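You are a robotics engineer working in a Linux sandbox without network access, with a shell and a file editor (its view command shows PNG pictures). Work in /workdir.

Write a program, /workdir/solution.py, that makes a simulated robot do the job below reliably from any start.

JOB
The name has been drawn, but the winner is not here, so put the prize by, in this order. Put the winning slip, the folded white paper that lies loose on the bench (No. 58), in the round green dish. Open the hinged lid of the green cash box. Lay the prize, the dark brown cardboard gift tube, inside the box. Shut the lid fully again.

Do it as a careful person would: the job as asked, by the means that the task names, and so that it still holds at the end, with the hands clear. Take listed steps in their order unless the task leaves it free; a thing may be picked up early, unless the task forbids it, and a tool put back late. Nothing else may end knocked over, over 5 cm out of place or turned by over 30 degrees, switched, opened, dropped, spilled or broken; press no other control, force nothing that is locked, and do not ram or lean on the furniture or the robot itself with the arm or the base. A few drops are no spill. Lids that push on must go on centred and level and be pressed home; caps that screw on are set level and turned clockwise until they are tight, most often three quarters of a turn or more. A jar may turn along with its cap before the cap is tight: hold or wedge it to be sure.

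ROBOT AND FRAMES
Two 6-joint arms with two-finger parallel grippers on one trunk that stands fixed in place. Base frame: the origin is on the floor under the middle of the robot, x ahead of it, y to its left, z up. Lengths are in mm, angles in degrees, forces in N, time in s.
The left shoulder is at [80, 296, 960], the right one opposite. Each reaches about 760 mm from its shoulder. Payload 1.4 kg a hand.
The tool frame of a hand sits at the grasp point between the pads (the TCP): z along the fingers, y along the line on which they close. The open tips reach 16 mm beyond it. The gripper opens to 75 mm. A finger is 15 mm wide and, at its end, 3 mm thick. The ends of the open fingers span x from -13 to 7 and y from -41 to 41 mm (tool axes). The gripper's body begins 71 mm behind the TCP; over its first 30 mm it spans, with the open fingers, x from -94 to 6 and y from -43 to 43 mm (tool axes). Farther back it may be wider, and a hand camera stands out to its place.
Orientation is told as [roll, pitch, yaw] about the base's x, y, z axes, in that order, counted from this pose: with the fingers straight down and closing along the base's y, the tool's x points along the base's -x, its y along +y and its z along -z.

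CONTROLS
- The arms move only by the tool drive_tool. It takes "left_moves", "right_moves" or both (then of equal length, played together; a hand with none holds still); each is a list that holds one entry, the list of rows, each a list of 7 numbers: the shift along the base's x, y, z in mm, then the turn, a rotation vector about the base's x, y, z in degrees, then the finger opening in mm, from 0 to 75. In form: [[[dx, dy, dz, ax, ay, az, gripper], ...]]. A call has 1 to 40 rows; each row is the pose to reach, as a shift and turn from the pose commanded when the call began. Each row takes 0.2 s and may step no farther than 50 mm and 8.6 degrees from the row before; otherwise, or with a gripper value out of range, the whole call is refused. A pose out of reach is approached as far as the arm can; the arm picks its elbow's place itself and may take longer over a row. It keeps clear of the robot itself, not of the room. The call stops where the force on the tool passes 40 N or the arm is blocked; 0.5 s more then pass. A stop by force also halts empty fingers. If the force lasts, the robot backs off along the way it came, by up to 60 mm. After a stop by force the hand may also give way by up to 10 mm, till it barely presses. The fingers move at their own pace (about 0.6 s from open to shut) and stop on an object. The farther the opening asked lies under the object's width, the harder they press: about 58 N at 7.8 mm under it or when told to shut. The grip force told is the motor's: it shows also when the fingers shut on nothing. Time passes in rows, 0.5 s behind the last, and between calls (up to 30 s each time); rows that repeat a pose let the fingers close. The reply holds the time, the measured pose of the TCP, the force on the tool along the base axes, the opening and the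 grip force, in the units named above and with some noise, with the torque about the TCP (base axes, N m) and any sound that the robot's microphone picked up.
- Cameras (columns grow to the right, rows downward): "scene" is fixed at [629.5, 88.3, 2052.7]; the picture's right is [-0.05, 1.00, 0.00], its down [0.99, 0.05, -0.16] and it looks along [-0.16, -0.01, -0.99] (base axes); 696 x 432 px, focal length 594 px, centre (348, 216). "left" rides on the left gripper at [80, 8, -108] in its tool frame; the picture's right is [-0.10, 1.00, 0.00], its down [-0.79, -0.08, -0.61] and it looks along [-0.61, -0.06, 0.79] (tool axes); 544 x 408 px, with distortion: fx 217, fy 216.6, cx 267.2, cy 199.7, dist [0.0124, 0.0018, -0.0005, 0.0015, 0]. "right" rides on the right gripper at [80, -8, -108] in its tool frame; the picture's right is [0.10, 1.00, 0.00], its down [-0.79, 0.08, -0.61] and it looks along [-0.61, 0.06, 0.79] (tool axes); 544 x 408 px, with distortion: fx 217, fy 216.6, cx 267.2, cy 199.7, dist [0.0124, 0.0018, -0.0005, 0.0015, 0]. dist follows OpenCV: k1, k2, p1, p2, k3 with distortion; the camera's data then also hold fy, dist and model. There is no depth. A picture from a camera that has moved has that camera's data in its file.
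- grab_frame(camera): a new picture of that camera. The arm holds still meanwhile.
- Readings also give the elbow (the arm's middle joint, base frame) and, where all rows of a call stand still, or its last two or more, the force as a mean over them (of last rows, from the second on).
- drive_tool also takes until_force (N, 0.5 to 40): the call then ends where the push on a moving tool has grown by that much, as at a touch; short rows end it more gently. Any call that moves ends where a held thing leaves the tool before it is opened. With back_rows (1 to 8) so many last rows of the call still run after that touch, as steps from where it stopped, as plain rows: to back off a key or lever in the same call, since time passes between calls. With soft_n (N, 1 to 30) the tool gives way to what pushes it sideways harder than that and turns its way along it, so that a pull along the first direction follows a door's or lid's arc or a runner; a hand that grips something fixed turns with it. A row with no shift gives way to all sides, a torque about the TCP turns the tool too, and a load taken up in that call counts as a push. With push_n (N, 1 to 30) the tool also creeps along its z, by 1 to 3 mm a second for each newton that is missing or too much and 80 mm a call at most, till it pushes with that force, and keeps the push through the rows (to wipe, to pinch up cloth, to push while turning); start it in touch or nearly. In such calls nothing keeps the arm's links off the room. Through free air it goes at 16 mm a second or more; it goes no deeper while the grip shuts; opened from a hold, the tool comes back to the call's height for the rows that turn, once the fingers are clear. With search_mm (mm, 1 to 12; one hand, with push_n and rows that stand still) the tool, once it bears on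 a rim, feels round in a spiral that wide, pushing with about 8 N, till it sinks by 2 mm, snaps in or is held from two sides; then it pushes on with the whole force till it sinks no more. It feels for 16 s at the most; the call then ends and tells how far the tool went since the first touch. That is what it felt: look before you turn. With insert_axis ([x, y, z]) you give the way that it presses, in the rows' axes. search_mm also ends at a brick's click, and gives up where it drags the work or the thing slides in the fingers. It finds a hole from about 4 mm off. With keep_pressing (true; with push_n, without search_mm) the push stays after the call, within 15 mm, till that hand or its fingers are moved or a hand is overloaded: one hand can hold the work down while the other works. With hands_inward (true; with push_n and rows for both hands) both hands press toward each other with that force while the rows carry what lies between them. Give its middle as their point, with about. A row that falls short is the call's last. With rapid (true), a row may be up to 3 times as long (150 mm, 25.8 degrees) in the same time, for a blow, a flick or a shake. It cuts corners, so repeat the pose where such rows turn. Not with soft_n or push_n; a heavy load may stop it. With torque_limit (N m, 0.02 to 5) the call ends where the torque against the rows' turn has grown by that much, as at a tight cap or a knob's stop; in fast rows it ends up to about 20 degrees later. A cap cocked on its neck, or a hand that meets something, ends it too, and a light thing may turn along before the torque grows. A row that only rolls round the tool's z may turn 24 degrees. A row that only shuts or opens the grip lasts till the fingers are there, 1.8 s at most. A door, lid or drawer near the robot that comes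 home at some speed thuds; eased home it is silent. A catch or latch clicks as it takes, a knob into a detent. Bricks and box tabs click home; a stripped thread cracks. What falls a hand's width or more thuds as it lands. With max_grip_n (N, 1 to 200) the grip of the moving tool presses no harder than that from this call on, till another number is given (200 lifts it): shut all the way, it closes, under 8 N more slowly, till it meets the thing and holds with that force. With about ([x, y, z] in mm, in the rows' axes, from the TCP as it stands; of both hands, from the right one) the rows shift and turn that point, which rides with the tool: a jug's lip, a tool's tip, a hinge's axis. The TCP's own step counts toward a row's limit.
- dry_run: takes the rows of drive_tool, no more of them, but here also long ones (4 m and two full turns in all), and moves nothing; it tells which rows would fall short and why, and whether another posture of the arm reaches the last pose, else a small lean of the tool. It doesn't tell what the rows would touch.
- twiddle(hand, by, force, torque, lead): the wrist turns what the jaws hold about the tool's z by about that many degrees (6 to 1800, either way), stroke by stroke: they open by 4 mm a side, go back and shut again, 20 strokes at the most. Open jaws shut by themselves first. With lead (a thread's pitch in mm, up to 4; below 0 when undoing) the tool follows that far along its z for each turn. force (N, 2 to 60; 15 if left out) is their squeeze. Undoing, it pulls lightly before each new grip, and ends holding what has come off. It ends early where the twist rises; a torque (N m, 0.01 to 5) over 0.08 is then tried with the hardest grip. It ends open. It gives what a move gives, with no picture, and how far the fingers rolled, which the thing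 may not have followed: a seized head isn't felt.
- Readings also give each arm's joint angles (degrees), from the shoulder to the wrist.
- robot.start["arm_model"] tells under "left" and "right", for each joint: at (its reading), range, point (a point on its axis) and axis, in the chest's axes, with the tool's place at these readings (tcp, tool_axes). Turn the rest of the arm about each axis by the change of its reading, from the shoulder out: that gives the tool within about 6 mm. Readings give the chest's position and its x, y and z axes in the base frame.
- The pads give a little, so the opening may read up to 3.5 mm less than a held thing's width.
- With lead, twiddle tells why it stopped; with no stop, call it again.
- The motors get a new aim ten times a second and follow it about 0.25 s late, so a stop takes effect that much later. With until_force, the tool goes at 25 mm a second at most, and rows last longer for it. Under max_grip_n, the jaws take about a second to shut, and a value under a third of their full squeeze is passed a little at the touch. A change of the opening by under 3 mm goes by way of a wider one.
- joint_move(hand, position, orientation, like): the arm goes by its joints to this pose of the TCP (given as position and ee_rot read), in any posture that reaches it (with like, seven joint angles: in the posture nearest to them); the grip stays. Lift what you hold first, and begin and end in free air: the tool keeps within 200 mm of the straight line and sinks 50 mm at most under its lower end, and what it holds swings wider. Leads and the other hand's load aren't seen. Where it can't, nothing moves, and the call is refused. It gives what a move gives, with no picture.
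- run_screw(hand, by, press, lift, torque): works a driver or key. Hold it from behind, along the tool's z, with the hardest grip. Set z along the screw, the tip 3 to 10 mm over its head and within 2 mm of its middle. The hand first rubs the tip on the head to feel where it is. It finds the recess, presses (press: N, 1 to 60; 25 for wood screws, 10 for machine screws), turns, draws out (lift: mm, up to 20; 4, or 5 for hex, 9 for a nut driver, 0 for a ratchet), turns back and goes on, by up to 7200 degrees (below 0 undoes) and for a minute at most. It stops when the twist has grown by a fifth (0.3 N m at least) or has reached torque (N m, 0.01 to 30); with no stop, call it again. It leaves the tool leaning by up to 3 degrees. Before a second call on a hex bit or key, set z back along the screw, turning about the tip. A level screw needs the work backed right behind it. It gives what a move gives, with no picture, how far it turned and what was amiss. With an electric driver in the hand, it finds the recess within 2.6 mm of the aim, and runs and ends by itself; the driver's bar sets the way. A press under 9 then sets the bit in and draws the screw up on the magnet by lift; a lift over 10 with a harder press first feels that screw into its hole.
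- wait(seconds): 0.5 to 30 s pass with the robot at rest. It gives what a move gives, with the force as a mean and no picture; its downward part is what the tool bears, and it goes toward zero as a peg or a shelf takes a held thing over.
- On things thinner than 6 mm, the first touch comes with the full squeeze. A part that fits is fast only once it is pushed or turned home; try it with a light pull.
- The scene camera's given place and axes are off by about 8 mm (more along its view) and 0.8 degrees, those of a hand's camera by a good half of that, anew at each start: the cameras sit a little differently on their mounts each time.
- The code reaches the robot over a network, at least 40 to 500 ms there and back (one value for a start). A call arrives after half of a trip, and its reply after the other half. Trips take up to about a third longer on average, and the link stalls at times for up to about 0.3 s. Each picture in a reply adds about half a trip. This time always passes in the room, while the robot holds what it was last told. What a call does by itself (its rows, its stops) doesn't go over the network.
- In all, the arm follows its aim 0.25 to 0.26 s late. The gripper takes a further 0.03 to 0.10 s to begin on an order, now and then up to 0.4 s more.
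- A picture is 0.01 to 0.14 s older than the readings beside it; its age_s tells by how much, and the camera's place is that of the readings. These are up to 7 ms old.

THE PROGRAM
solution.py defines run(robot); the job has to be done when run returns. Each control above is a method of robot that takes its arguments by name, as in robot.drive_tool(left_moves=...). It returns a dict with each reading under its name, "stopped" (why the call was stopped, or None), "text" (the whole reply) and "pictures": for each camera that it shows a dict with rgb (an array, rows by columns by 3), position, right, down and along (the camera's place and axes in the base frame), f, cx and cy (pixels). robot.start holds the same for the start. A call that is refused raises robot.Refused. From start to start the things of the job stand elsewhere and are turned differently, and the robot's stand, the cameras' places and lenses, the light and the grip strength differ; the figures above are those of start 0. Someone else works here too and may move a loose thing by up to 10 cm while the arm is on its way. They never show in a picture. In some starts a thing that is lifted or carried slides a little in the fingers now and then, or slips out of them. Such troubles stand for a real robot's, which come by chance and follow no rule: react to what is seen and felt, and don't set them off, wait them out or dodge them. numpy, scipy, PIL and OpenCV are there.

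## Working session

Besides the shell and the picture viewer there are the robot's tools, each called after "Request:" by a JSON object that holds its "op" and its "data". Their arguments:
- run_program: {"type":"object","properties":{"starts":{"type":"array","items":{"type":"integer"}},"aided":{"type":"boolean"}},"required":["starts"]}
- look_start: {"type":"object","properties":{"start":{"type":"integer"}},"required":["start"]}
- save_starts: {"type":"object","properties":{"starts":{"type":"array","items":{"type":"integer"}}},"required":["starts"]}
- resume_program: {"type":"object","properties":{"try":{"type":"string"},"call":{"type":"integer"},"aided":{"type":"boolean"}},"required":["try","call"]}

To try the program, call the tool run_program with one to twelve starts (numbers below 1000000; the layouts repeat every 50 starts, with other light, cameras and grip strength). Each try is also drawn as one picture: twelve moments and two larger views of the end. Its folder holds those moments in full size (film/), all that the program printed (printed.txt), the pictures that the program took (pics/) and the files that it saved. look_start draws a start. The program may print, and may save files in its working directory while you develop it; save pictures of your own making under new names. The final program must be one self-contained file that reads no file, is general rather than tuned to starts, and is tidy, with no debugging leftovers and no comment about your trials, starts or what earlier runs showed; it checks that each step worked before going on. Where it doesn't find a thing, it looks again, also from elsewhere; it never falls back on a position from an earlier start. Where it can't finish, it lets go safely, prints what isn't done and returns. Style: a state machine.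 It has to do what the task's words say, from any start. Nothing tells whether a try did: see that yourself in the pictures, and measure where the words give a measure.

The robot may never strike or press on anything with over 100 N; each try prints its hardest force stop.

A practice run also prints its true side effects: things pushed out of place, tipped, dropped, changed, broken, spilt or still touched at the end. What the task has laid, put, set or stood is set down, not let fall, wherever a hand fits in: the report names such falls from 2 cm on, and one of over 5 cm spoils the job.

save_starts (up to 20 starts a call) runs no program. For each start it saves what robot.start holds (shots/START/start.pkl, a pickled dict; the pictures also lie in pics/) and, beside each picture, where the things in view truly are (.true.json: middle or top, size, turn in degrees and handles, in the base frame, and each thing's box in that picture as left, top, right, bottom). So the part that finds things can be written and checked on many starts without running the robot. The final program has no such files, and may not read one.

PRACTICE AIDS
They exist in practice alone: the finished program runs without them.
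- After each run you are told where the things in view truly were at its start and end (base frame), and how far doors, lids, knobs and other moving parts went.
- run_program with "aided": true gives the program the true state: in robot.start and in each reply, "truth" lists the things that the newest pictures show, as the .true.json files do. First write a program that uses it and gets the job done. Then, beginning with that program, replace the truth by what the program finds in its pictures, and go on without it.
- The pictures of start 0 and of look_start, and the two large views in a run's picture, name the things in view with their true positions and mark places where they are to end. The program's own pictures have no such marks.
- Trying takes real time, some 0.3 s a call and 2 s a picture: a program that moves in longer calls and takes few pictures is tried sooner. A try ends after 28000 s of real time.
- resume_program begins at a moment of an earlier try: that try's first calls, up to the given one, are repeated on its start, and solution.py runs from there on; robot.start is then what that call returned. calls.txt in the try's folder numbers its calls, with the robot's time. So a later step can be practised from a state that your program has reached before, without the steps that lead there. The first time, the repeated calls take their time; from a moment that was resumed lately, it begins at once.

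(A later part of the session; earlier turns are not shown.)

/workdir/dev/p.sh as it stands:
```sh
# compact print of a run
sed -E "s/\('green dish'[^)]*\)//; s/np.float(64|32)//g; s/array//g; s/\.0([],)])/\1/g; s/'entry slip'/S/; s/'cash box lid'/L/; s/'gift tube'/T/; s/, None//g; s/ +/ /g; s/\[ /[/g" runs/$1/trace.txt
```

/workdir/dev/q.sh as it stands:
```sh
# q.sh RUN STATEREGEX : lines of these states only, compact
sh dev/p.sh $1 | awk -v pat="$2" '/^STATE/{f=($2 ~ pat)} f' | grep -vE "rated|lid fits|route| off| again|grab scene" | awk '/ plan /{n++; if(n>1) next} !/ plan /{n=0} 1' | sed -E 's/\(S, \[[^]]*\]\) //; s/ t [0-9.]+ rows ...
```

Request:
{"op": "run_program", "data": {"starts": [0,16,18,64,96,59,58,87], "aided": true}}

```text
start 0: the program ran to its end; ended at 222 s after 74 calls; force stops 0; side effects: none; picture: runs/019_start0/film.png
truly, at the start (base frame, mm): entry slip middle [432.0, -30.0, 918.0], its own corners [[408.0, -35.0, 910.0], [420.0, -40.0, 939.0], [429.0, -15.0, 939.0], [417.0, -11.0, 910.0]], 61% lying open; green dish middle [510.0, -120.0, 922.0], turned -90.0 degrees; cash box lid middle [585.0, 186.0, 986.0], turned to -0.0 degrees (shut 0.0, open 105.0); gift tube middle [449.0, 440.0, 930.0], turned -30.0 degrees; narrow sheath middle [505.0, -304.0, 919.0], turned -99.0 degrees; cash box middle [587.0, 185.0, 936.0], turned -128.0 degrees; yellow note middle [596.0, -274.0, 919.0], its own corners [[561.0, -228.0, 910.0], [570.0, -327.0, 910.0], [631.0, -322.0, 910.0], [622.0, -222.0, 910.0]], 94% lying open; short sheath middle [653.0, -299.0, 918.0], turned 99.0 degrees; yellow note middle [646.0, -126.0, 910.0], its own corners [[618.0, -68.0, 910.0], [600.0, -171.0, 910.0], [674.0, -184.0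, 910.0], [693.0, -81.0, 911.0]], 100% lying open; yellow note middle [450.0, 600.0, 910.0], its own corners [[404.0, 645.0, 910.0], [422.0, 542.0, 910.0], [497.0, 555.0, 910.0], [478.0, 658.0, 910.0]], 100% lying open; curved sheath middle [474.0, -580.0, 926.0], turned -79.0 degrees
truly, at the end (base frame, mm): entry slip middle [507.0, -113.0, 924.0], its own corners [[481.0, -106.0, 914.0], [501.0, -125.0, 949.0], [518.0, -106.0, 949.0], [499.0, -87.0, 914.0]], 62% lying open; green dish middle [510.0, -120.0, 922.0], turned -90.0 degrees; cash box lid middle [584.0, 186.0, 986.0], turned to -0.0 degrees (shut 0.0, open 105.0); gift tube middle [578.0, 182.0, 934.0], turned 30.0 degrees; yellow note middle [450.0, 600.0, 910.0], its own corners [[404.0, 645.0, 910.0], [422.0, 542.0, 910.0], [497.0, 555.0, 910.0], [478.0, 658.0, 910.0]], 100% lying open; curved sheath middle [474.0, -580.0, 926.0], turned -79.0 degrees; narrow sheath middle [505.0, -304.0, 919.0], turned -99.0 degrees; yellow note middle [450.0, 750.0, 910.0], its own corners [[434.0, 811.0, 910.0], [396.0, 718.0, 910.0], [467.0, 689.0, 910.0], [504.0, 782.0, 910.0]], 100% lying open
truly, parts that move: cash box lid turns from 0 (shut) to 105 (open) degrees: -0 at the start, -0 to 105 on the way, -0 at the end
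Done: the slip is in the dish and the tube is shut in the box.

start 16: the program ran to its end; ended at 229 s after 73 calls; force stops 0; side effects: none; picture: runs/019_start16/film.png
truly, at the start (base frame, mm): entry slip middle [482.0, -80.0, 918.0], its own corners [[458.0, -85.0, 910.0], [470.0, -90.0, 939.0], [479.0, -65.0, 939.0], [467.0, -61.0, 910.0]], 61% lying open; green dish middle [576.0, -132.0, 922.0], turned -88.0 degrees; cash box lid middle [561.0, 260.0, 986.0], turned to -0.0 degrees (shut 0.0, open 105.0); gift tube middle [421.0, 204.0, 930.0], turned 96.0 degrees; cash box middle [559.0, 260.0, 936.0], turned 87.0 degrees; narrow sheath middle [555.0, -354.0, 919.0], turned -99.0 degrees; yellow note middle [646.0, -324.0, 919.0], its own corners [[611.0, -278.0, 910.0], [620.0, -377.0, 910.0], [681.0, -372.0, 910.0], [672.0, -272.0, 910.0]], 94% lying open; yellow note middle [500.0, 550.0, 910.0], its own corners [[454.0, 595.0, 910.0], [472.0, 492.0, 910.0], [547.0, 505.0, 910.0], [528.0, 608.0, 910.0]], 100% lying open; short sheath middle [703.0, -349.0, 918.0], turned 99.0 degrees; yellow note middle [696.0, -176.0, 910.0], its own corners [[668.0, -118.0, 910.0], [650.0, -221.0, 910.0], [724.0, -234.0, 910.0], [743.0, -131.0, 911.0]], 100% lying open; curved sheath middle [524.0, -630.0, 926.0], turned -79.0 degrees
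truly, at the end (base frame, mm): entry slip middle [737.0, -639.0, 922.0], its own corners [[734.0, -645.0, 928.0], [728.0, -619.0, 919.0], [752.0, -618.0, 920.0], [730.0, -648.0, 914.0]], 57% lying open; green dish middle [576.0, -132.0, 922.0], turned -88.0 degrees; cash box lid middle [561.0, 260.0, 986.0], turned to -0.0 degrees (shut 0.0, open 105.0); gift tube middle [421.0, 204.0, 930.0], turned 96.0 degrees; yellow note middle [500.0, 550.0, 910.0], its own corners [[454.0, 595.0, 910.0], [472.0, 492.0, 910.0], [547.0, 505.0, 910.0], [528.0, 608.0, 910.0]], 100% lying open; narrow sheath middle [555.0, -354.0, 919.0], turned -99.0 degrees; curved sheath middle [524.0, -630.0, 926.0], turned -79.0 degrees; yellow note middle [500.0, 700.0, 910.0], its own corners [[484.0, 761.0, 910.0], [446.0, 668.0, 910.0], [517.0, 639.0, 910.0], [554.0, 732.0, 910.0]], 100% lying open; cash box middle [559.0, 260.0, 936.0], turned 87.0 degrees
truly, parts that move: cash box lid turns from 0 (shut) to 105 (open) degrees: -0 at the start, -0 to -0 on the way, -0 at the end
Setback in pick: the slip is not where it was
Setback in pick: the slip is not where it was
Setback in plan_slip: no hand can carry the slip to the dish
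Setback in survey: the slip is not seen
Not done: the slip is not in the dish.
Not done: the tube is not in the box.
Not done: the lid has not been shut over the tube.

start 18: the program ran to its end; ended at 251 s after 94 calls; force stops 0; side effects: none; picture: runs/019_start18/film.png
truly, at the start (base frame, mm): entry slip middle [432.0, -80.0, 918.0], its own corners [[408.0, -85.0, 910.0], [420.0, -90.0, 939.0], [429.0, -65.0, 939.0], [417.0, -61.0, 910.0]], 61% lying open; green dish middle [483.0, -185.0, 922.0], turned 73.0 degrees; cash box lid middle [529.0, 172.0, 986.0], turned to -0.0 degrees (shut 0.0, open 105.0); gift tube middle [367.0, 238.0, 930.0], turned -93.0 degrees; narrow sheath middle [505.0, -354.0, 919.0], turned -99.0 degrees; yellow note middle [450.0, 550.0, 910.0], its own corners [[404.0, 595.0, 910.0], [422.0, 492.0, 910.0], [497.0, 505.0, 910.0], [478.0, 608.0, 910.0]], 100% lying open; yellow note middle [596.0, -324.0, 919.0], its own corners [[561.0, -278.0, 910.0], [570.0, -377.0, 910.0], [631.0, -372.0, 910.0], [622.0, -272.0, 910.0]], 94% lying open; yellow note middle [450.0, 700.0, 910.0], its own corners [[434.0, 761.0, 910.0], [396.0, 668.0, 910.0], [467.0, 639.0, 910.0], [504.0, 732.0, 910.0]], 100% lying open; yellow note middle [646.0, -176.0, 910.0], its own corners [[618.0, -118.0, 910.0], [600.0, -221.0, 910.0], [674.0, -234.0, 910.0], [693.0, -131.0, 911.0]], 100% lying open; short sheath middle [653.0, -349.0, 918.0], turned 99.0 degrees; cash box middle [527.0, 172.0, 936.0], turned 90.0 degrees; curved sheath middle [474.0, -630.0, 926.0], turned -79.0 degrees; yellow note middle [710.0, -87.0, 910.0], its own corners [[683.0, -35.0, 910.0], [687.0, -140.0, 910.0], [738.0, -139.0, 911.0],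 [734.0, -34.0, 910.0]], 100% lying open
truly, at the end (base frame, mm): entry slip middle [480.0, -179.0, 924.0], its own corners [[456.0, -168.0, 914.0], [471.0, -188.0, 949.0], [491.0, -172.0, 949.0], [477.0, -152.0, 914.0]], 63% lying open; green dish middle [483.0, -185.0, 922.0], turned 73.0 degrees; cash box lid middle [529.0, 171.0, 986.0], turned to -0.0 degrees (shut 0.0, open 105.0); gift tube middle [533.0, 171.0, 934.0], turned -69.0 degrees; cash box top [526.0, 171.0, 914.0], turned 89.0 degrees; yellow note middle [450.0, 550.0, 910.0], its own corners [[404.0, 595.0, 910.0], [422.0, 492.0, 910.0], [497.0, 505.0, 910.0], [478.0, 608.0, 910.0]], 100% lying open; narrow sheath middle [505.0, -354.0, 919.0], turned -99.0 degrees; curved sheath middle [474.0, -630.0, 926.0], turned -79.0 degrees; yellow note middle [450.0, 700.0, 910.0], its own corners [[434.0, 761.0, 910.0], [396.0, 668.0, 910.0], [467.0, 639.0, 910.0], [504.0, 732.0, 910.0]], 100% lying open; yellow note middle [596.0, -324.0, 919.0], its own corners [[561.0, -278.0, 910.0], [570.0, -377.0, 910.0], [631.0, -372.0, 910.0], [622.0, -272.0, 910.0]], 94% lying open
truly, parts that move: cash box lid turns from 0 (shut) to 105 (open) degrees: -0 at the start, -0 to 105 on the way, -0 at the end
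Done: the slip is in the dish and the tube is shut in the box.

start 64: the program ran to its end; ended at 196 s after 72 calls; force stops 0; side effects: none; picture: runs/019_start64/film.png
truly, at the start (base frame, mm): entry slip middle [382.0, -30.0, 918.0], its own corners [[358.0, -35.0, 910.0], [370.0, -40.0, 939.0], [379.0, -15.0, 939.0], [367.0, -11.0, 910.0]], 61% lying open; green dish middle [460.0, -120.0, 922.0], turned -90.0 degrees; cash box lid middle [516.0, 228.0, 986.0], turned to -0.0 degrees (shut 0.0, open 105.0); gift tube middle [413.0, 422.0, 930.0], turned 14.0 degrees; cash box middle [518.0, 228.0, 936.0], turned -87.0 degrees; curved sheath middle [424.0, -580.0, 926.0], turned -79.0 degrees; narrow sheath middle [455.0, -304.0, 919.0], turned -99.0 degrees; yellow note middle [400.0, 600.0, 910.0], its own corners [[354.0, 645.0, 910.0], [372.0, 542.0, 910.0], [447.0, 555.0, 910.0], [428.0, 658.0, 910.0]], 100% lying open; yellow note middle [546.0, -274.0, 919.0], its own corners [[511.0, -228.0, 910.0], [520.0, -327.0, 910.0], [581.0, -322.0, 910.0], [572.0, -222.0, 910.0]], 94% lying open; russet sheath middle [595.0, -534.0, 919.0], turned -90.0 degrees; short sheath middle [603.0, -299.0, 918.0], turned 99.0 degrees
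truly, at the end (base frame, mm): entry slip middle [454.0, -110.0, 923.0], its own corners [[431.0, -97.0, 914.0], [444.0, -118.0, 949.0], [465.0, -104.0, 949.0], [453.0, -83.0, 914.0]], 60% lying open; green dish middle [460.0, -120.0, 922.0], turned -90.0 degrees; cash box lid middle [518.0, 228.0, 986.0], turned to -0.0 degrees (shut 0.0, open 105.0); gift tube middle [522.0, 238.0, 934.0], turned -71.0 degrees; yellow note middle [400.0, 600.0, 910.0], its own corners [[354.0, 645.0, 910.0], [372.0, 542.0, 910.0], [447.0, 555.0, 910.0], [428.0, 658.0, 910.0]], 100% lying open; curved sheath middle [424.0, -580.0, 926.0], turned -79.0 degrees; narrow sheath middle [455.0, -304.0, 919.0], turned -99.0 degrees; cash box middle [520.0, 228.0, 936.0], turned -87.0 degrees; yellow note middle [546.0, -274.0, 919.0], its own corners [[511.0, -228.0, 910.0], [520.0, -327.0, 910.0], [581.0, -322.0, 910.0], [572.0, -222.0, 910.0]], 94% lying open; russet sheath middle [595.0, -534.0, 919.0], turned -90.0 degrees
truly, parts that move: cash box lid turns from 0 (shut) to 105 (open) degrees: -0 at the start, -0 to 105 on the way, -0 at the end
Done: the slip is in the dish and the tube is shut in the box.

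start 96: the program ran to its end; ended at 327 s after 126 calls; force stops 0; side effects: none; picture: runs/019_start96/film.png
truly, at the start (base frame, mm): entry slip middle [482.0, -30.0, 918.0], its own corners [[458.0, -35.0, 910.0], [470.0, -40.0, 939.0], [479.0, -15.0, 939.0], [467.0, -11.0, 910.0]], 61% lying open; green dish middle [496.0, -143.0, 922.0], turned 3.0 degrees; cash box lid middle [604.0, 158.0, 986.0], turned to -0.0 degrees (shut 0.0, open 105.0); gift tube middle [542.0, 361.0, 930.0], turned 177.0 degrees; narrow sheath middle [555.0, -304.0, 919.0], turned -99.0 degrees; cash box middle [602.0, 158.0, 936.0], turned 78.0 degrees; yellow note middle [646.0, -274.0, 919.0], its own corners [[611.0, -228.0, 910.0], [620.0, -327.0, 910.0], [681.0, -322.0, 910.0], [672.0, -222.0, 910.0]], 94% lying open; yellow note middle [500.0, 600.0, 910.0], its own corners [[454.0, 645.0, 910.0], [472.0, 542.0, 910.0], [547.0, 555.0, 910.0], [528.0, 658.0, 910.0]], 100% lying open; curved sheath middle [524.0, -580.0, 926.0], turned -79.0 degrees; short sheath middle [703.0, -299.0, 918.0], turned 99.0 degrees; yellow note middle [696.0, -126.0, 910.0], its own corners [[668.0, -68.0, 910.0], [650.0, -171.0, 910.0], [724.0, -184.0, 910.0], [743.0, -81.0, 911.0]], 100% lying open
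truly, at the end (base frame, mm): entry slip middle [500.0, -132.0, 923.0], its own corners [[500.0, -104.0, 914.0], [485.0, -131.0, 949.0], [508.0, -143.0, 949.0], [523.0, -117.0, 914.0]], 63% lying open; green dish middle [496.0, -143.0, 922.0], turned 3.0 degrees; cash box lid middle [605.0, 153.0, 986.0], turned to -0.0 degrees (shut 0.0, open 105.0); curved sheath middle [524.0, -580.0, 926.0], turned -79.0 degrees; narrow sheath middle [555.0, -304.0, 919.0], turned -99.0 degrees
truly, parts that move: cash box lid turns from 0 (shut) to 105 (open) degrees: -0 at the start, -0 to 105 on the way, -0 at the end
Setback in open_lid: the right arm stopped short: None
Setback in shut_lid: the fingers missed the lid
Done: the slip is in the dish and the tube is shut in the box.

start 59: the program ran to its end; ended at 224 s after 77 calls; force stops 0; side effects: none; picture: runs/019_start59/film.png
truly, at the start (base frame, mm): entry slip middle [432.0, -180.0, 918.0], its own corners [[408.0, -185.0, 910.0], [420.0, -190.0, 939.0], [429.0, -165.0, 939.0], [417.0, -161.0, 910.0]], 61% lying open; green dish middle [510.0, -270.0, 922.0], turned -90.0 degrees; cash box lid middle [605.0, 70.0, 986.0], turned to -0.0 degrees (shut 0.0, open 105.0); gift tube middle [391.0, 144.0, 930.0], turned -66.0 degrees; yellow note middle [450.0, 450.0, 910.0], its own corners [[404.0, 495.0, 910.0], [422.0, 392.0, 910.0], [497.0, 405.0, 910.0], [478.0, 508.0, 910.0]], 100% lying open; yellow note middle [450.0, 600.0, 910.0], its own corners [[434.0, 661.0, 910.0], [396.0, 568.0, 910.0], [467.0, 539.0, 910.0], [504.0, 632.0, 910.0]], 100% lying open; narrow sheath middle [505.0, -454.0, 919.0], turned -99.0 degrees; yellow note middle [646.0, -276.0, 910.0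], its own corners [[618.0, -218.0, 910.0], [600.0, -321.0, 910.0], [674.0, -334.0, 910.0], [693.0, -231.0, 911.0]], 100% lying open; yellow note middle [596.0, -424.0, 919.0], its own corners [[561.0, -378.0, 910.0], [570.0, -477.0, 910.0], [631.0, -472.0, 910.0], [622.0, -372.0, 910.0]], 94% lying open; short sheath middle [653.0, -449.0, 918.0], turned 99.0 degrees; yellow note middle [710.0, -187.0, 910.0], its own corners [[683.0, -135.0, 910.0], [687.0, -240.0, 910.0], [738.0, -239.0, 911.0], [734.0, -134.0, 910.0]], 100% lying open; cash box middle [605.0, 68.0, 936.0], turned 170.0 degrees
truly, at the end (base frame, mm): entry slip middle [514.0, -256.0, 924.0], its own corners [[509.0, -229.0, 914.0], [499.0, -256.0, 949.0], [524.0, -263.0, 950.0], [534.0, -238.0, 914.0]], 62% lying open; green dish middle [510.0, -270.0, 922.0], turned -90.0 degrees; cash box lid middle [604.0, 71.0, 986.0], turned to -0.0 degrees (shut 0.0, open 105.0); yellow note middle [450.0, 450.0, 910.0], its own corners [[404.0, 495.0, 910.0], [422.0, 392.0, 910.0], [497.0, 405.0, 910.0], [478.0, 508.0, 910.0]], 100% lying open; narrow sheath middle [505.0, -454.0, 919.0], turned -99.0 degrees; yellow note middle [596.0, -424.0, 919.0], its own corners [[561.0, -378.0, 910.0], [570.0, -477.0, 910.0], [631.0, -472.0, 910.0], [622.0, -372.0, 910.0]], 94% lying open; curved sheath middle [474.0, -730.0, 926.0], turned -79.0 degrees
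truly, parts that move: cash box lid turns from 0 (shut) to 105 (open) degrees: -0 at the start, -0 to 105 on the way, -0 at the end
Done: the slip is in the dish and the tube is shut in the box.

start 58: the program ran to its end; ended at 151 s after 28 calls; force stops 0; side effects: none; picture: runs/019_start58/film.png
truly, at the start (base frame, mm): entry slip middle [382.0, -30.0, 918.0], its own corners [[358.0, -35.0, 910.0], [370.0, -40.0, 939.0], [379.0, -15.0, 939.0], [367.0, -11.0, 910.0]], 61% lying open; green dish middle [458.0, -140.0, 922.0], turned 168.0 degrees; cash box lid middle [544.0, 171.0, 986.0], turned to -0.0 degrees (shut 0.0, open 105.0); gift tube middle [417.0, 373.0, 930.0], turned 148.0 degrees; curved sheath middle [424.0, -580.0, 926.0], turned -79.0 degrees; cash box middle [542.0, 171.0, 936.0], turned 88.0 degrees; narrow sheath middle [455.0, -304.0, 919.0], turned -99.0 degrees; yellow note middle [400.0, 600.0, 910.0], its own corners [[354.0, 645.0, 910.0], [372.0, 542.0, 910.0], [447.0, 555.0, 910.0], [428.0, 658.0, 910.0]], 100% lying open; russet sheath middle [595.0, -534.0, 919.0], turned -90.0 degrees; yellow note middle [546.0, -274.0, 919.0], its own corners [[511.0, -228.0, 910.0], [520.0, -327.0, 910.0], [581.0, -322.0, 910.0], [572.0, -222.0, 910.0]], 94% lying open; short sheath middle [603.0, -299.0, 918.0], turned 99.0 degrees
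truly, at the end (base frame, mm): entry slip middle [453.0, -134.0, 924.0], its own corners [[430.0, -122.0, 914.0], [444.0, -143.0, 949.0], [466.0, -128.0, 949.0], [451.0, -107.0, 914.0]], 64% lying open; green dish middle [458.0, -140.0, 922.0], turned 168.0 degrees; cash box lid middle [544.0, 171.0, 986.0], turned to -0.0 degrees (shut 0.0, open 105.0); gift tube middle [417.0, 373.0, 930.0], turned 148.0 degrees; yellow note middle [400.0, 600.0, 910.0], its own corners [[354.0, 645.0, 910.0], [372.0, 542.0, 910.0], [447.0, 555.0, 910.0], [428.0, 658.0, 910.0]], 100% lying open; curved sheath middle [424.0, -580.0, 926.0], turned -79.0 degrees; narrow sheath middle [455.0, -304.0, 919.0], turned -99.0 degrees; yellow note middle [400.0, 750.0, 910.0], its own corners [[384.0, 811.0, 910.0], [346.0, 718.0, 910.0], [417.0, 689.0, 910.0], [454.0, 782.0, 910.0]], 100% lying open; yellow note middle [546.0, -274.0, 919.0], its own corners [[511.0, -228.0, 910.0], [520.0, -327.0, 910.0], [581.0, -322.0, 910.0], [572.0, -222.0, 910.0]], 94% lying open; russet sheath middle [595.0, -534.0, 919.0], turned -90.0 degrees
truly, parts that move: cash box lid turns from 0 (shut) to 105 (open) degrees: -0 at the start, -0 to -0 on the way, -0 at the end
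Setback in make_room: no hand can carry the tube to the box
Setback in make_room: no hand can carry the tube to the box
Setback in make_room: no hand can carry the tube to the box
Setback in make_room: no hand can carry the tube to the box
Not done: the tube is not in the box.
Not done: the lid has not been shut over the tube.

start 87: the program ran to its end; ended at 188 s after 74 calls; force stops 0; side effects: none; picture: runs/019_start87/film.png
truly, at the start (base frame, mm): entry slip middle [532.0, -80.0, 918.0], its own corners [[508.0, -85.0, 910.0], [520.0, -90.0, 939.0], [529.0, -65.0, 939.0], [517.0, -61.0, 910.0]], 61% lying open; green dish middle [509.0, -175.0, 922.0], turned 88.0 degrees; cash box lid middle [567.0, 88.0, 986.0], turned to -0.0 degrees (shut 0.0, open 105.0); gift tube middle [518.0, 358.0, 930.0], turned 170.0 degrees; narrow sheath middle [605.0, -354.0, 919.0], turned -99.0 degrees; yellow note middle [696.0, -324.0, 919.0], its own corners [[661.0, -278.0, 910.0], [670.0, -377.0, 910.0], [731.0, -372.0, 910.0], [722.0, -272.0, 910.0]], 94% lying open; cash box middle [569.0, 88.0, 936.0], turned -91.0 degrees; yellow note middle [550.0, 550.0, 910.0], its own corners [[504.0, 595.0, 910.0], [522.0, 492.0, 910.0], [597.0, 505.0, 910.0], [578.0, 608.0, 910.0]], 100% lying open; short sheath middle [753.0, -349.0, 918.0], turned 99.0 degrees; yellow note middle [746.0, -176.0, 910.0], its own corners [[718.0, -118.0, 910.0], [700.0, -221.0, 910.0], [774.0, -234.0, 910.0], [793.0, -131.0, 911.0]], 100% lying open; curved sheath middle [574.0, -630.0, 926.0], turned -79.0 degrees
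truly, at the end (base frame, mm): entry slip middle [505.0, -161.0, 923.0], its own corners [[491.0, -138.0, 914.0], [494.0, -160.0, 948.0], [520.0, -160.0, 945.0], [517.0, -139.0, 914.0]], 57% lying open; green dish middle [509.0, -175.0, 922.0], turned 88.0 degrees; cash box lid middle [569.0, 88.0, 986.0], turned to -0.0 degrees (shut 0.0, open 105.0); yellow note middle [550.0, 550.0, 910.0], its own corners [[504.0, 595.0, 910.0], [522.0, 492.0, 910.0], [597.0, 505.0, 910.0], [578.0, 608.0, 910.0]], 100% lying open
truly, parts that move: cash box lid turns from 0 (shut) to 105 (open) degrees: -0 at the start, -0 to 105 on the way, -0 at the end
Done: the slip is in the dish and the tube is shut in the box.
```

```bash
cd /workdir && sh dev/p.sh 019_start16 | sed -n '/STATE plan_slip/,$p' | grep -vE "lid fits|route" | awk '/ plan /{n++; if(n>1) next} !/ plan /{n=0} 1' | sed -E 's/ \(L,.*//' | head -44 | cut -c1-170; echo =====; sh dev/q.sh 019_start96 'open_lid|shut_lid|recover' | head -44; grep -h "reach" runs/019_start96/trace.txt | cut -c140-400; echo ====;  sh dev/p.sh 019_start58 | sed -n '/STATE make_room/,$p' | head -14 | cut -c1-150; sh dev/p.sh 019_start58 | grep -E "spots|match" | head -4
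```

```text
STATE plan_slip
 plan ['right', (0, 180)] [33. 0. 0. 0. 0. -0.3 0. 0. -0. 83.3 1.2 0. ] 13.5 15.0
STATE pick
 10 r t 23.3 rows 23 aim [467. -77. 1001.] err [-0.7 -1.9 3.1] [-0.2 -0.1 -0.4] F [-5. -2. -3.] open 43.6 0.1 slack 16 
 11 grab right (S, [482, -80, 918])
 match [-4.3 4.7 -0.7 0.6 -0.3 0.9] agreement 0.95 9346
 rated [(0.97, [482, -77, 163])]
 seen [481.6 -76.8 163. ] planned [467.7 -73. -15.6]
 12 r t 25.4 rows 5 aim [480. -81. 973.] err [-0.6 -0.5 7.1] [0.2 -0.8 -0.1] F [-0. 1. 2.] open 43.6 0.1 slack 22 
 off [-0.6 -0.5 7.1 0.2 -0.8 -0.1]
 13 r t 27.0 rows 5 aim [481. -80. 936.] err [-0.6 -0.4 6.3] [-0.1 -0.7 -0.1] F [0. 0. 3.] open 43.6 0.1 slack 29 
 off [-0.1 0. -0.8 -0.3 0.1 -0.1]
 14 r t 28.2 rows 3 aim [481. -80. 925.] err [-0.4 0. 7. ] [-0.4 -0.6 -0.2] F [1. 0. 2.] open 43.6 0.0 slack 31 
 off [0.2 0.4 0.7 -0.3 0.1 -0.1]
 15 r t 31.3 rows 4 aim [481. -80. 925.] err [-1. -1. 3.6] [0.1 -0.4 0.2] F [-3. -1. -1.] open 1.3 33.0 slack 32 
 16 r t 33.5 rows 8 aim [480. -81. 1001.] err [-1.3 0.2 0.6] [0.2 -0.1 0. ] F [-2. -1. -1.] open 1.3 32.9 slack 15 
STATE lay
 plan ['right', (180,)] [33. 0. 0. 0. 75. 1.1 0. ] 13.5 14.1
 17 r t 38.1 rows 12 aim [567. -126. 1007.] err [-0.2 2.1 4.7] [0.4 -0.6 0.7] F [-8. -3. -3.] open 1.3 33.0 slack 7 
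 18 grab right (S, [572, -118, 1007])
 match [-5.7 6.1 -1.7 0.1 0.4 1.5] agreement 0.92 14023
 rated [(0.98, [569, -127, 74])]
 dish again [568.9 -126.8 73.8] [570.6 -125.1 28.4]
 19 r t 39.9 rows 3 aim [567. -126. 992.] err [-0.4 3.3 -11.4] [-0.5 1.5 0.8] F [8. 3. 2.] open 1.3 33.3 slack 16 
 off [-0.4 3.3 -11.4 -0.5 1.5 0.8]
 20 r t 41.0 rows 3 aim [567. -130. 979.] err [-0.2 3.8 -6.7] [-0.1 1.1 0.7] F [5. 3. 1.] open 1.3 32.8 slack 25 
 off [0.2 0.4 4.8 0.4 -0.4 -0.1]
 21 r t 42.4 rows 4 aim [567. -130. 954.] err [-0.7 4.1 -5.6] [0.2 0.8 0.7] F [7. 3. 1.] open 1.3 32.9 slack 32 
 off [-0.5 0.3 1.1 0.3 -0.3 -0. ]
 22 r t 43.5 rows 3 aim [567. -130. 943.] err [-0.3 3.1 -0.9] [0.4 0.4 0.6] F [5. 2. 2.] open 1.3 33.4 slack 33 
 off [0.3 -1. 4.8 0.2 -0.3 -0.1]
 23 r t 45.5 rows 3 aim [567. -130. 943.] err [-0.4 3.7 -1.2] [0.5 0.5 0.8] F [2. 1. 1.] open 33.6 0.1 slack 34 
 24 r t 47.5 rows 7 aim [567. -126. 1007.] err [0.1 0.4 4.4] [0.2 -0.6 0. ] F [-4. -2. -1.] open 33.6 0.2 slack 10 
 25 grab right (S, [571, -108, 1008])
 match [-4.7 4. -1.9 0. 0.4 1.2] agreement 0.92 14247
 rated []
STATE survey
 26 r t 53.9 rows 22 aim [174. -437. 1042.] err [0.4 -0.5 2.6] [-0.4 -0.3 -0.2] F [1. -0. 2.] open 33.6 0.0 slack 10 
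 27 grab scene (S, [201, -429, 1042])
 rated [(0.93, [571, -126, -80])]
 rated [(1.34, [412, 215, 100])]
 rated [(0.27, [634, -336, -94]), (0.27, [628, -93, -179]), (0.14, [777, -613, 86])]
 rated [(0.32, [633, -338, -92]), (0.28, [631, -91, -170]), (0.14, [778, -613, 86])]
 28 l t 60.6 rows 22 aim [329. 206. 1065.] err [0.3 -0. 2.1] [-0.6 -0.7 0.4] F [-2. 1. -3.] open 75.2 0.1 slack 10 
=====
STATE open_lid
 plan ['right', 'ByHandle', 90] [-30. 70.4 0.2 0. ] 11.5 12.9
 44 r n 28 aim [568. 119. 1047.] err [-0.3 -1.8 6.8] [-0. -0.4 -0.5] F [-5. -3. -1.] open 36.6 0.2 slack 6 
 45 grab right (L, -0, [484, 176, 964]) (T, [542, 361, 930], 177)
 47 r n 3 aim [568. 119. 1027.] err [1.4 -0.2 -11.2] [-0.9 1.1 -0.5] F [9. 4. 1.] open 36.6 0.1 slack 14 
 48 r n 2 aim [567. 120. 1021.] err [1.2 0.5 -9.6] [-0.5 0.8 -0.2] F [4. 3. 1.] open 36.6 0.2 slack 20 
 49 r n 2 aim [567. 119. 1012.] err [3.1 1.1 -0.1] [0.5 -0.4 -0.1] F [12. 8. 2.] open 36.6 0.1 slack 21 
 50 r n 3 aim [567. 119. 1012.] err [3. 1.5 -0.8] [0.6 -0.6 0.1] F [0. 0. -1.] open 16.2 0.0 slack 22 
 51 r n 4 aim [567. 119. 1012.] err [0.7 2.1 -1. ] [0.7 -0.2 0.6] F [4. 2. 0.] open 7.6 59.8 slack 22 
 52 r n 40 aim [427. 150. 1020.] err [-4.1 0.6 26.1] [2.5 -3.1 0.8] F [-2. -4. 4.] open 7.6 60.0 slack 9 
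 53 r n 1 aim [427. 150. 1020.] err [-4. 0.5 26. ] [2.5 -3.1 0.7] F [-3. -3. 4.] open 7.6 59.8 slack 9 
 54 r n 3 aim [427. 150. 1020.] err [-6.4 2. 27.8] [2.5 -3.4 1.3] F [0. 0. -0.] open 35.5 0.1 slack 9 ["right hand out of reach, approached as far as the arm can: row 1 (
Setback in open_lid: the right arm stopped short: None
STATE recover
 55 r n 3 aim [421. 152. 1048.] err [0.1 0. -0.1] [0. 0. 0.] F [0. 0. -0.] open 49.8 0.0 slack 9 
 56 r n 5 aim [384. 159. 1026.] err [7.4 -1.4 -21.8] [0.2 -0.2 -0.3] F [0. 0. 2.] open 49.8 0.0 slack 7 
STATE shut_lid
 plan ['right', 'ByHandle', 90] [-30. 69.6 0.7 0.4] 11.7 13.1
 80 r n 38 aim [357. 116. 1028.] err [7.6 -1.4 -23.5] [0.2 0.4 -0.3] F [0. -2. -1.] open 35.7 0.2 slack 33 
 81 r n 7 aim [383. 161. 1025.] err [5.9 -3.8 -27.2] [0. 0.6 -0.4] F [-1. -4. 2.] open 35.7 0.1 slack 6 
 82 grab right (L, 105, [485, 178, 964]) (T, [564, 166, 934], -117)
 match [13.9 -8.8 -6.5 -3.1 1.4 -0.2] agreement 0.67 1361
 84 r n 3 aim [402. 157. 1031.] err [4.8 -3.9 -25.1] [0.1 0.3 -0.9] F [-2. -2. 1.] open 35.7 0.2 slack 6 
 85 r n 3 aim [413. 157. 1047.] err [4.7 -2.7 -39.1] [-0.9 0.8 -0.6] F [0. 0. -2.] open 35.7 0.0 slack 9 
 86 r n 2 aim [421. 155. 1049.] err [4.9 -2.9 -34.5] [-0.9 0.9 -0.7] F [-2. 0. -2.] open 35.7 0.1 slack 9 
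 87 r n 3 aim [421. 155. 1049.] err [4.9 -2.9 -34.2] [-0.8 0.8 -0.7] F [-1. -0. -0.] open 15.9 0.2 slack 9 
 88 r n 4 aim [421. 155. 1049.] err [4.8 -2.8 -33.5] [-0.6 0.7 -0.6] F [-1. -2. -0.] open 0.0 45.9 slack 8 
Setback in shut_lid: the fingers missed the lid
STATE recover
 89 r n 3 aim [421. 155. 1049.] err [4.8 -2.7 -33.4] [-0.6 0.8 -0.6] F [-1. -2. -1.] open 50.3 0.0 slack 8 
 90 r n 5 aim [383. 161. 1025.] err [3.3 2.3 -1. ] [0.3 -0. 0.3] F [3. 3. -2.] open 50.3 0.0 slack 9 
STATE shut_lid
 plan ['right', 'ByHandle', 90] [-28.7 68.4 0.4 0.2] 12.7 14.0
 95 r n 34 aim [362. 107. 1170.] err [2.9 -2.4 10.7] [1.4 -0.5 -0.8] F [-0. -1. 3.] open 36.3 0.0 slack 15 
 96 r n 6 aim [383. 163. 1025.] err [1. 1.9 6.3] [0.7 0. -0.2] F [0. 0. 1.] open 36.3 0.1 slack 10 
 97 grab right (L, 105, [485, 178, 964]) (T, [564, 166, 934], -117)
 match [12.7 -3.8 -6.7 -2.8 2.1 -0.2] agreement 0.86 1883
 99 r n 4 aim [402. 159. 1031.] err [0.2 1.2 2.3] [0.4 -0. -0.1] F [-2. -2. 0.] open 36.3 0.1 slack 9 
100 r n 3 aim [418. 154. 1033.] err [0. 0.7 5.5] [1. -0.6 -0.2] F [-1. -1. 0.] open 36.3 0.1 slack 9 
101 r n 2 aim [425. 153. 1032.] err [0. 0.8 3.9] [0.6 -0.5 0. ] F [-2. -1. -1.] open 36.3 0.1 slack 9 
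102 r n 3 aim [425. 153. 1032.] err [-0.2 1.5 7.4] [1. -1. -0.] F [0. -0. 0.] open 16.3 0.1 slack 9 
103 r n 4 aim [425. 153. 1032.] err [-1. 1.4 10.1] [0.8 -2. 0.1] F [-1. -1. -0.] open 7.6 59.8 slack 8 
104 r n 38 aim [572. 128. 1059.] err [-3.5 -4.6 -41.7] [-5.3 4.7 -1.5] F [-8. -4. -8.] open 7.6 60.0 slack 23 
105 r n 11 aim [562. 116. 972.] err [6.6 6. 35.2] [2.6 -4.8 0.2] F [-7. -4. 0.] open 7.6 59.8 slack 22 ['heard: click']
of reach, approached as far as the arm can: row 1 (row 1: the arm can't take that pose from this posture; short by 0.0 mm and 4.0 degrees)"]
====
STATE make_room
 plan ['right', 'ByHandle', 90] [-30. 80. 6. 0.1] 2.9 4.6
 plan ['right', 'ByHandle', 90] [-30. 80. 6. 1.7] 2.9 4.6
 plan ['left', 'ByHandle', 90] [-30. -35. 7. 0.] -49.1 -47.0
 plan ['left', 'ByHandle', -90] [-30. 52.1 7. 0.1] -51.1 -49.8
 plan ['right', 'ByHandle', -90] [-30. -35. 7. -2.2] -99.3 -97.2
 plan ['left', 'ByTab', -90] [-0.5 40. 40. -2.9] -283.1 -275.8
 plan ['left', 'ByTab', 90] [0.6 -40. -23.1 8. ] -312.5 -305.0
 plan ['right', 'ByTab', 90] [-0.3 -40. -40. 6.1] -316.1 -307.9
 plan ['right', 'ByTab', -90] [-0.6 -40. -38.3 8. ] -567.8 -559.5
 shift [0. 0. 0.] None
 plan ['right', 'ByHandle', 90] [-30. 74.5 0.3 0.1] 9.0 10.5
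 plan ['right', 'ByHandle', 90] [-30. 74.1 1. -1. ] 8.9 10.4
 plan ['left', 'ByHandle', -90] [-30. 70.3 7. -4. ] -25.1 -23.4
 match [-6.3 -25.6 -4.5 -0.9 -0.3 2.6] agreement 0.99 13371
 match [-6.4 -10.3 4. 4.9 -2.6 -4. ] agreement 0.98 11962
 spots {'box': ([532.8, 150.2, -1.4]), 'dish': ([452.6, -158.4, -12.6]), 'tube': ([412.2, 340.8, -33.3]), 'slip': ([368.7, -49.7, -14.2])} 0.0
 match [-13.8 -12.9 -0.7 3.6 -0.6 -4.8] agreement 0.97 11233
```

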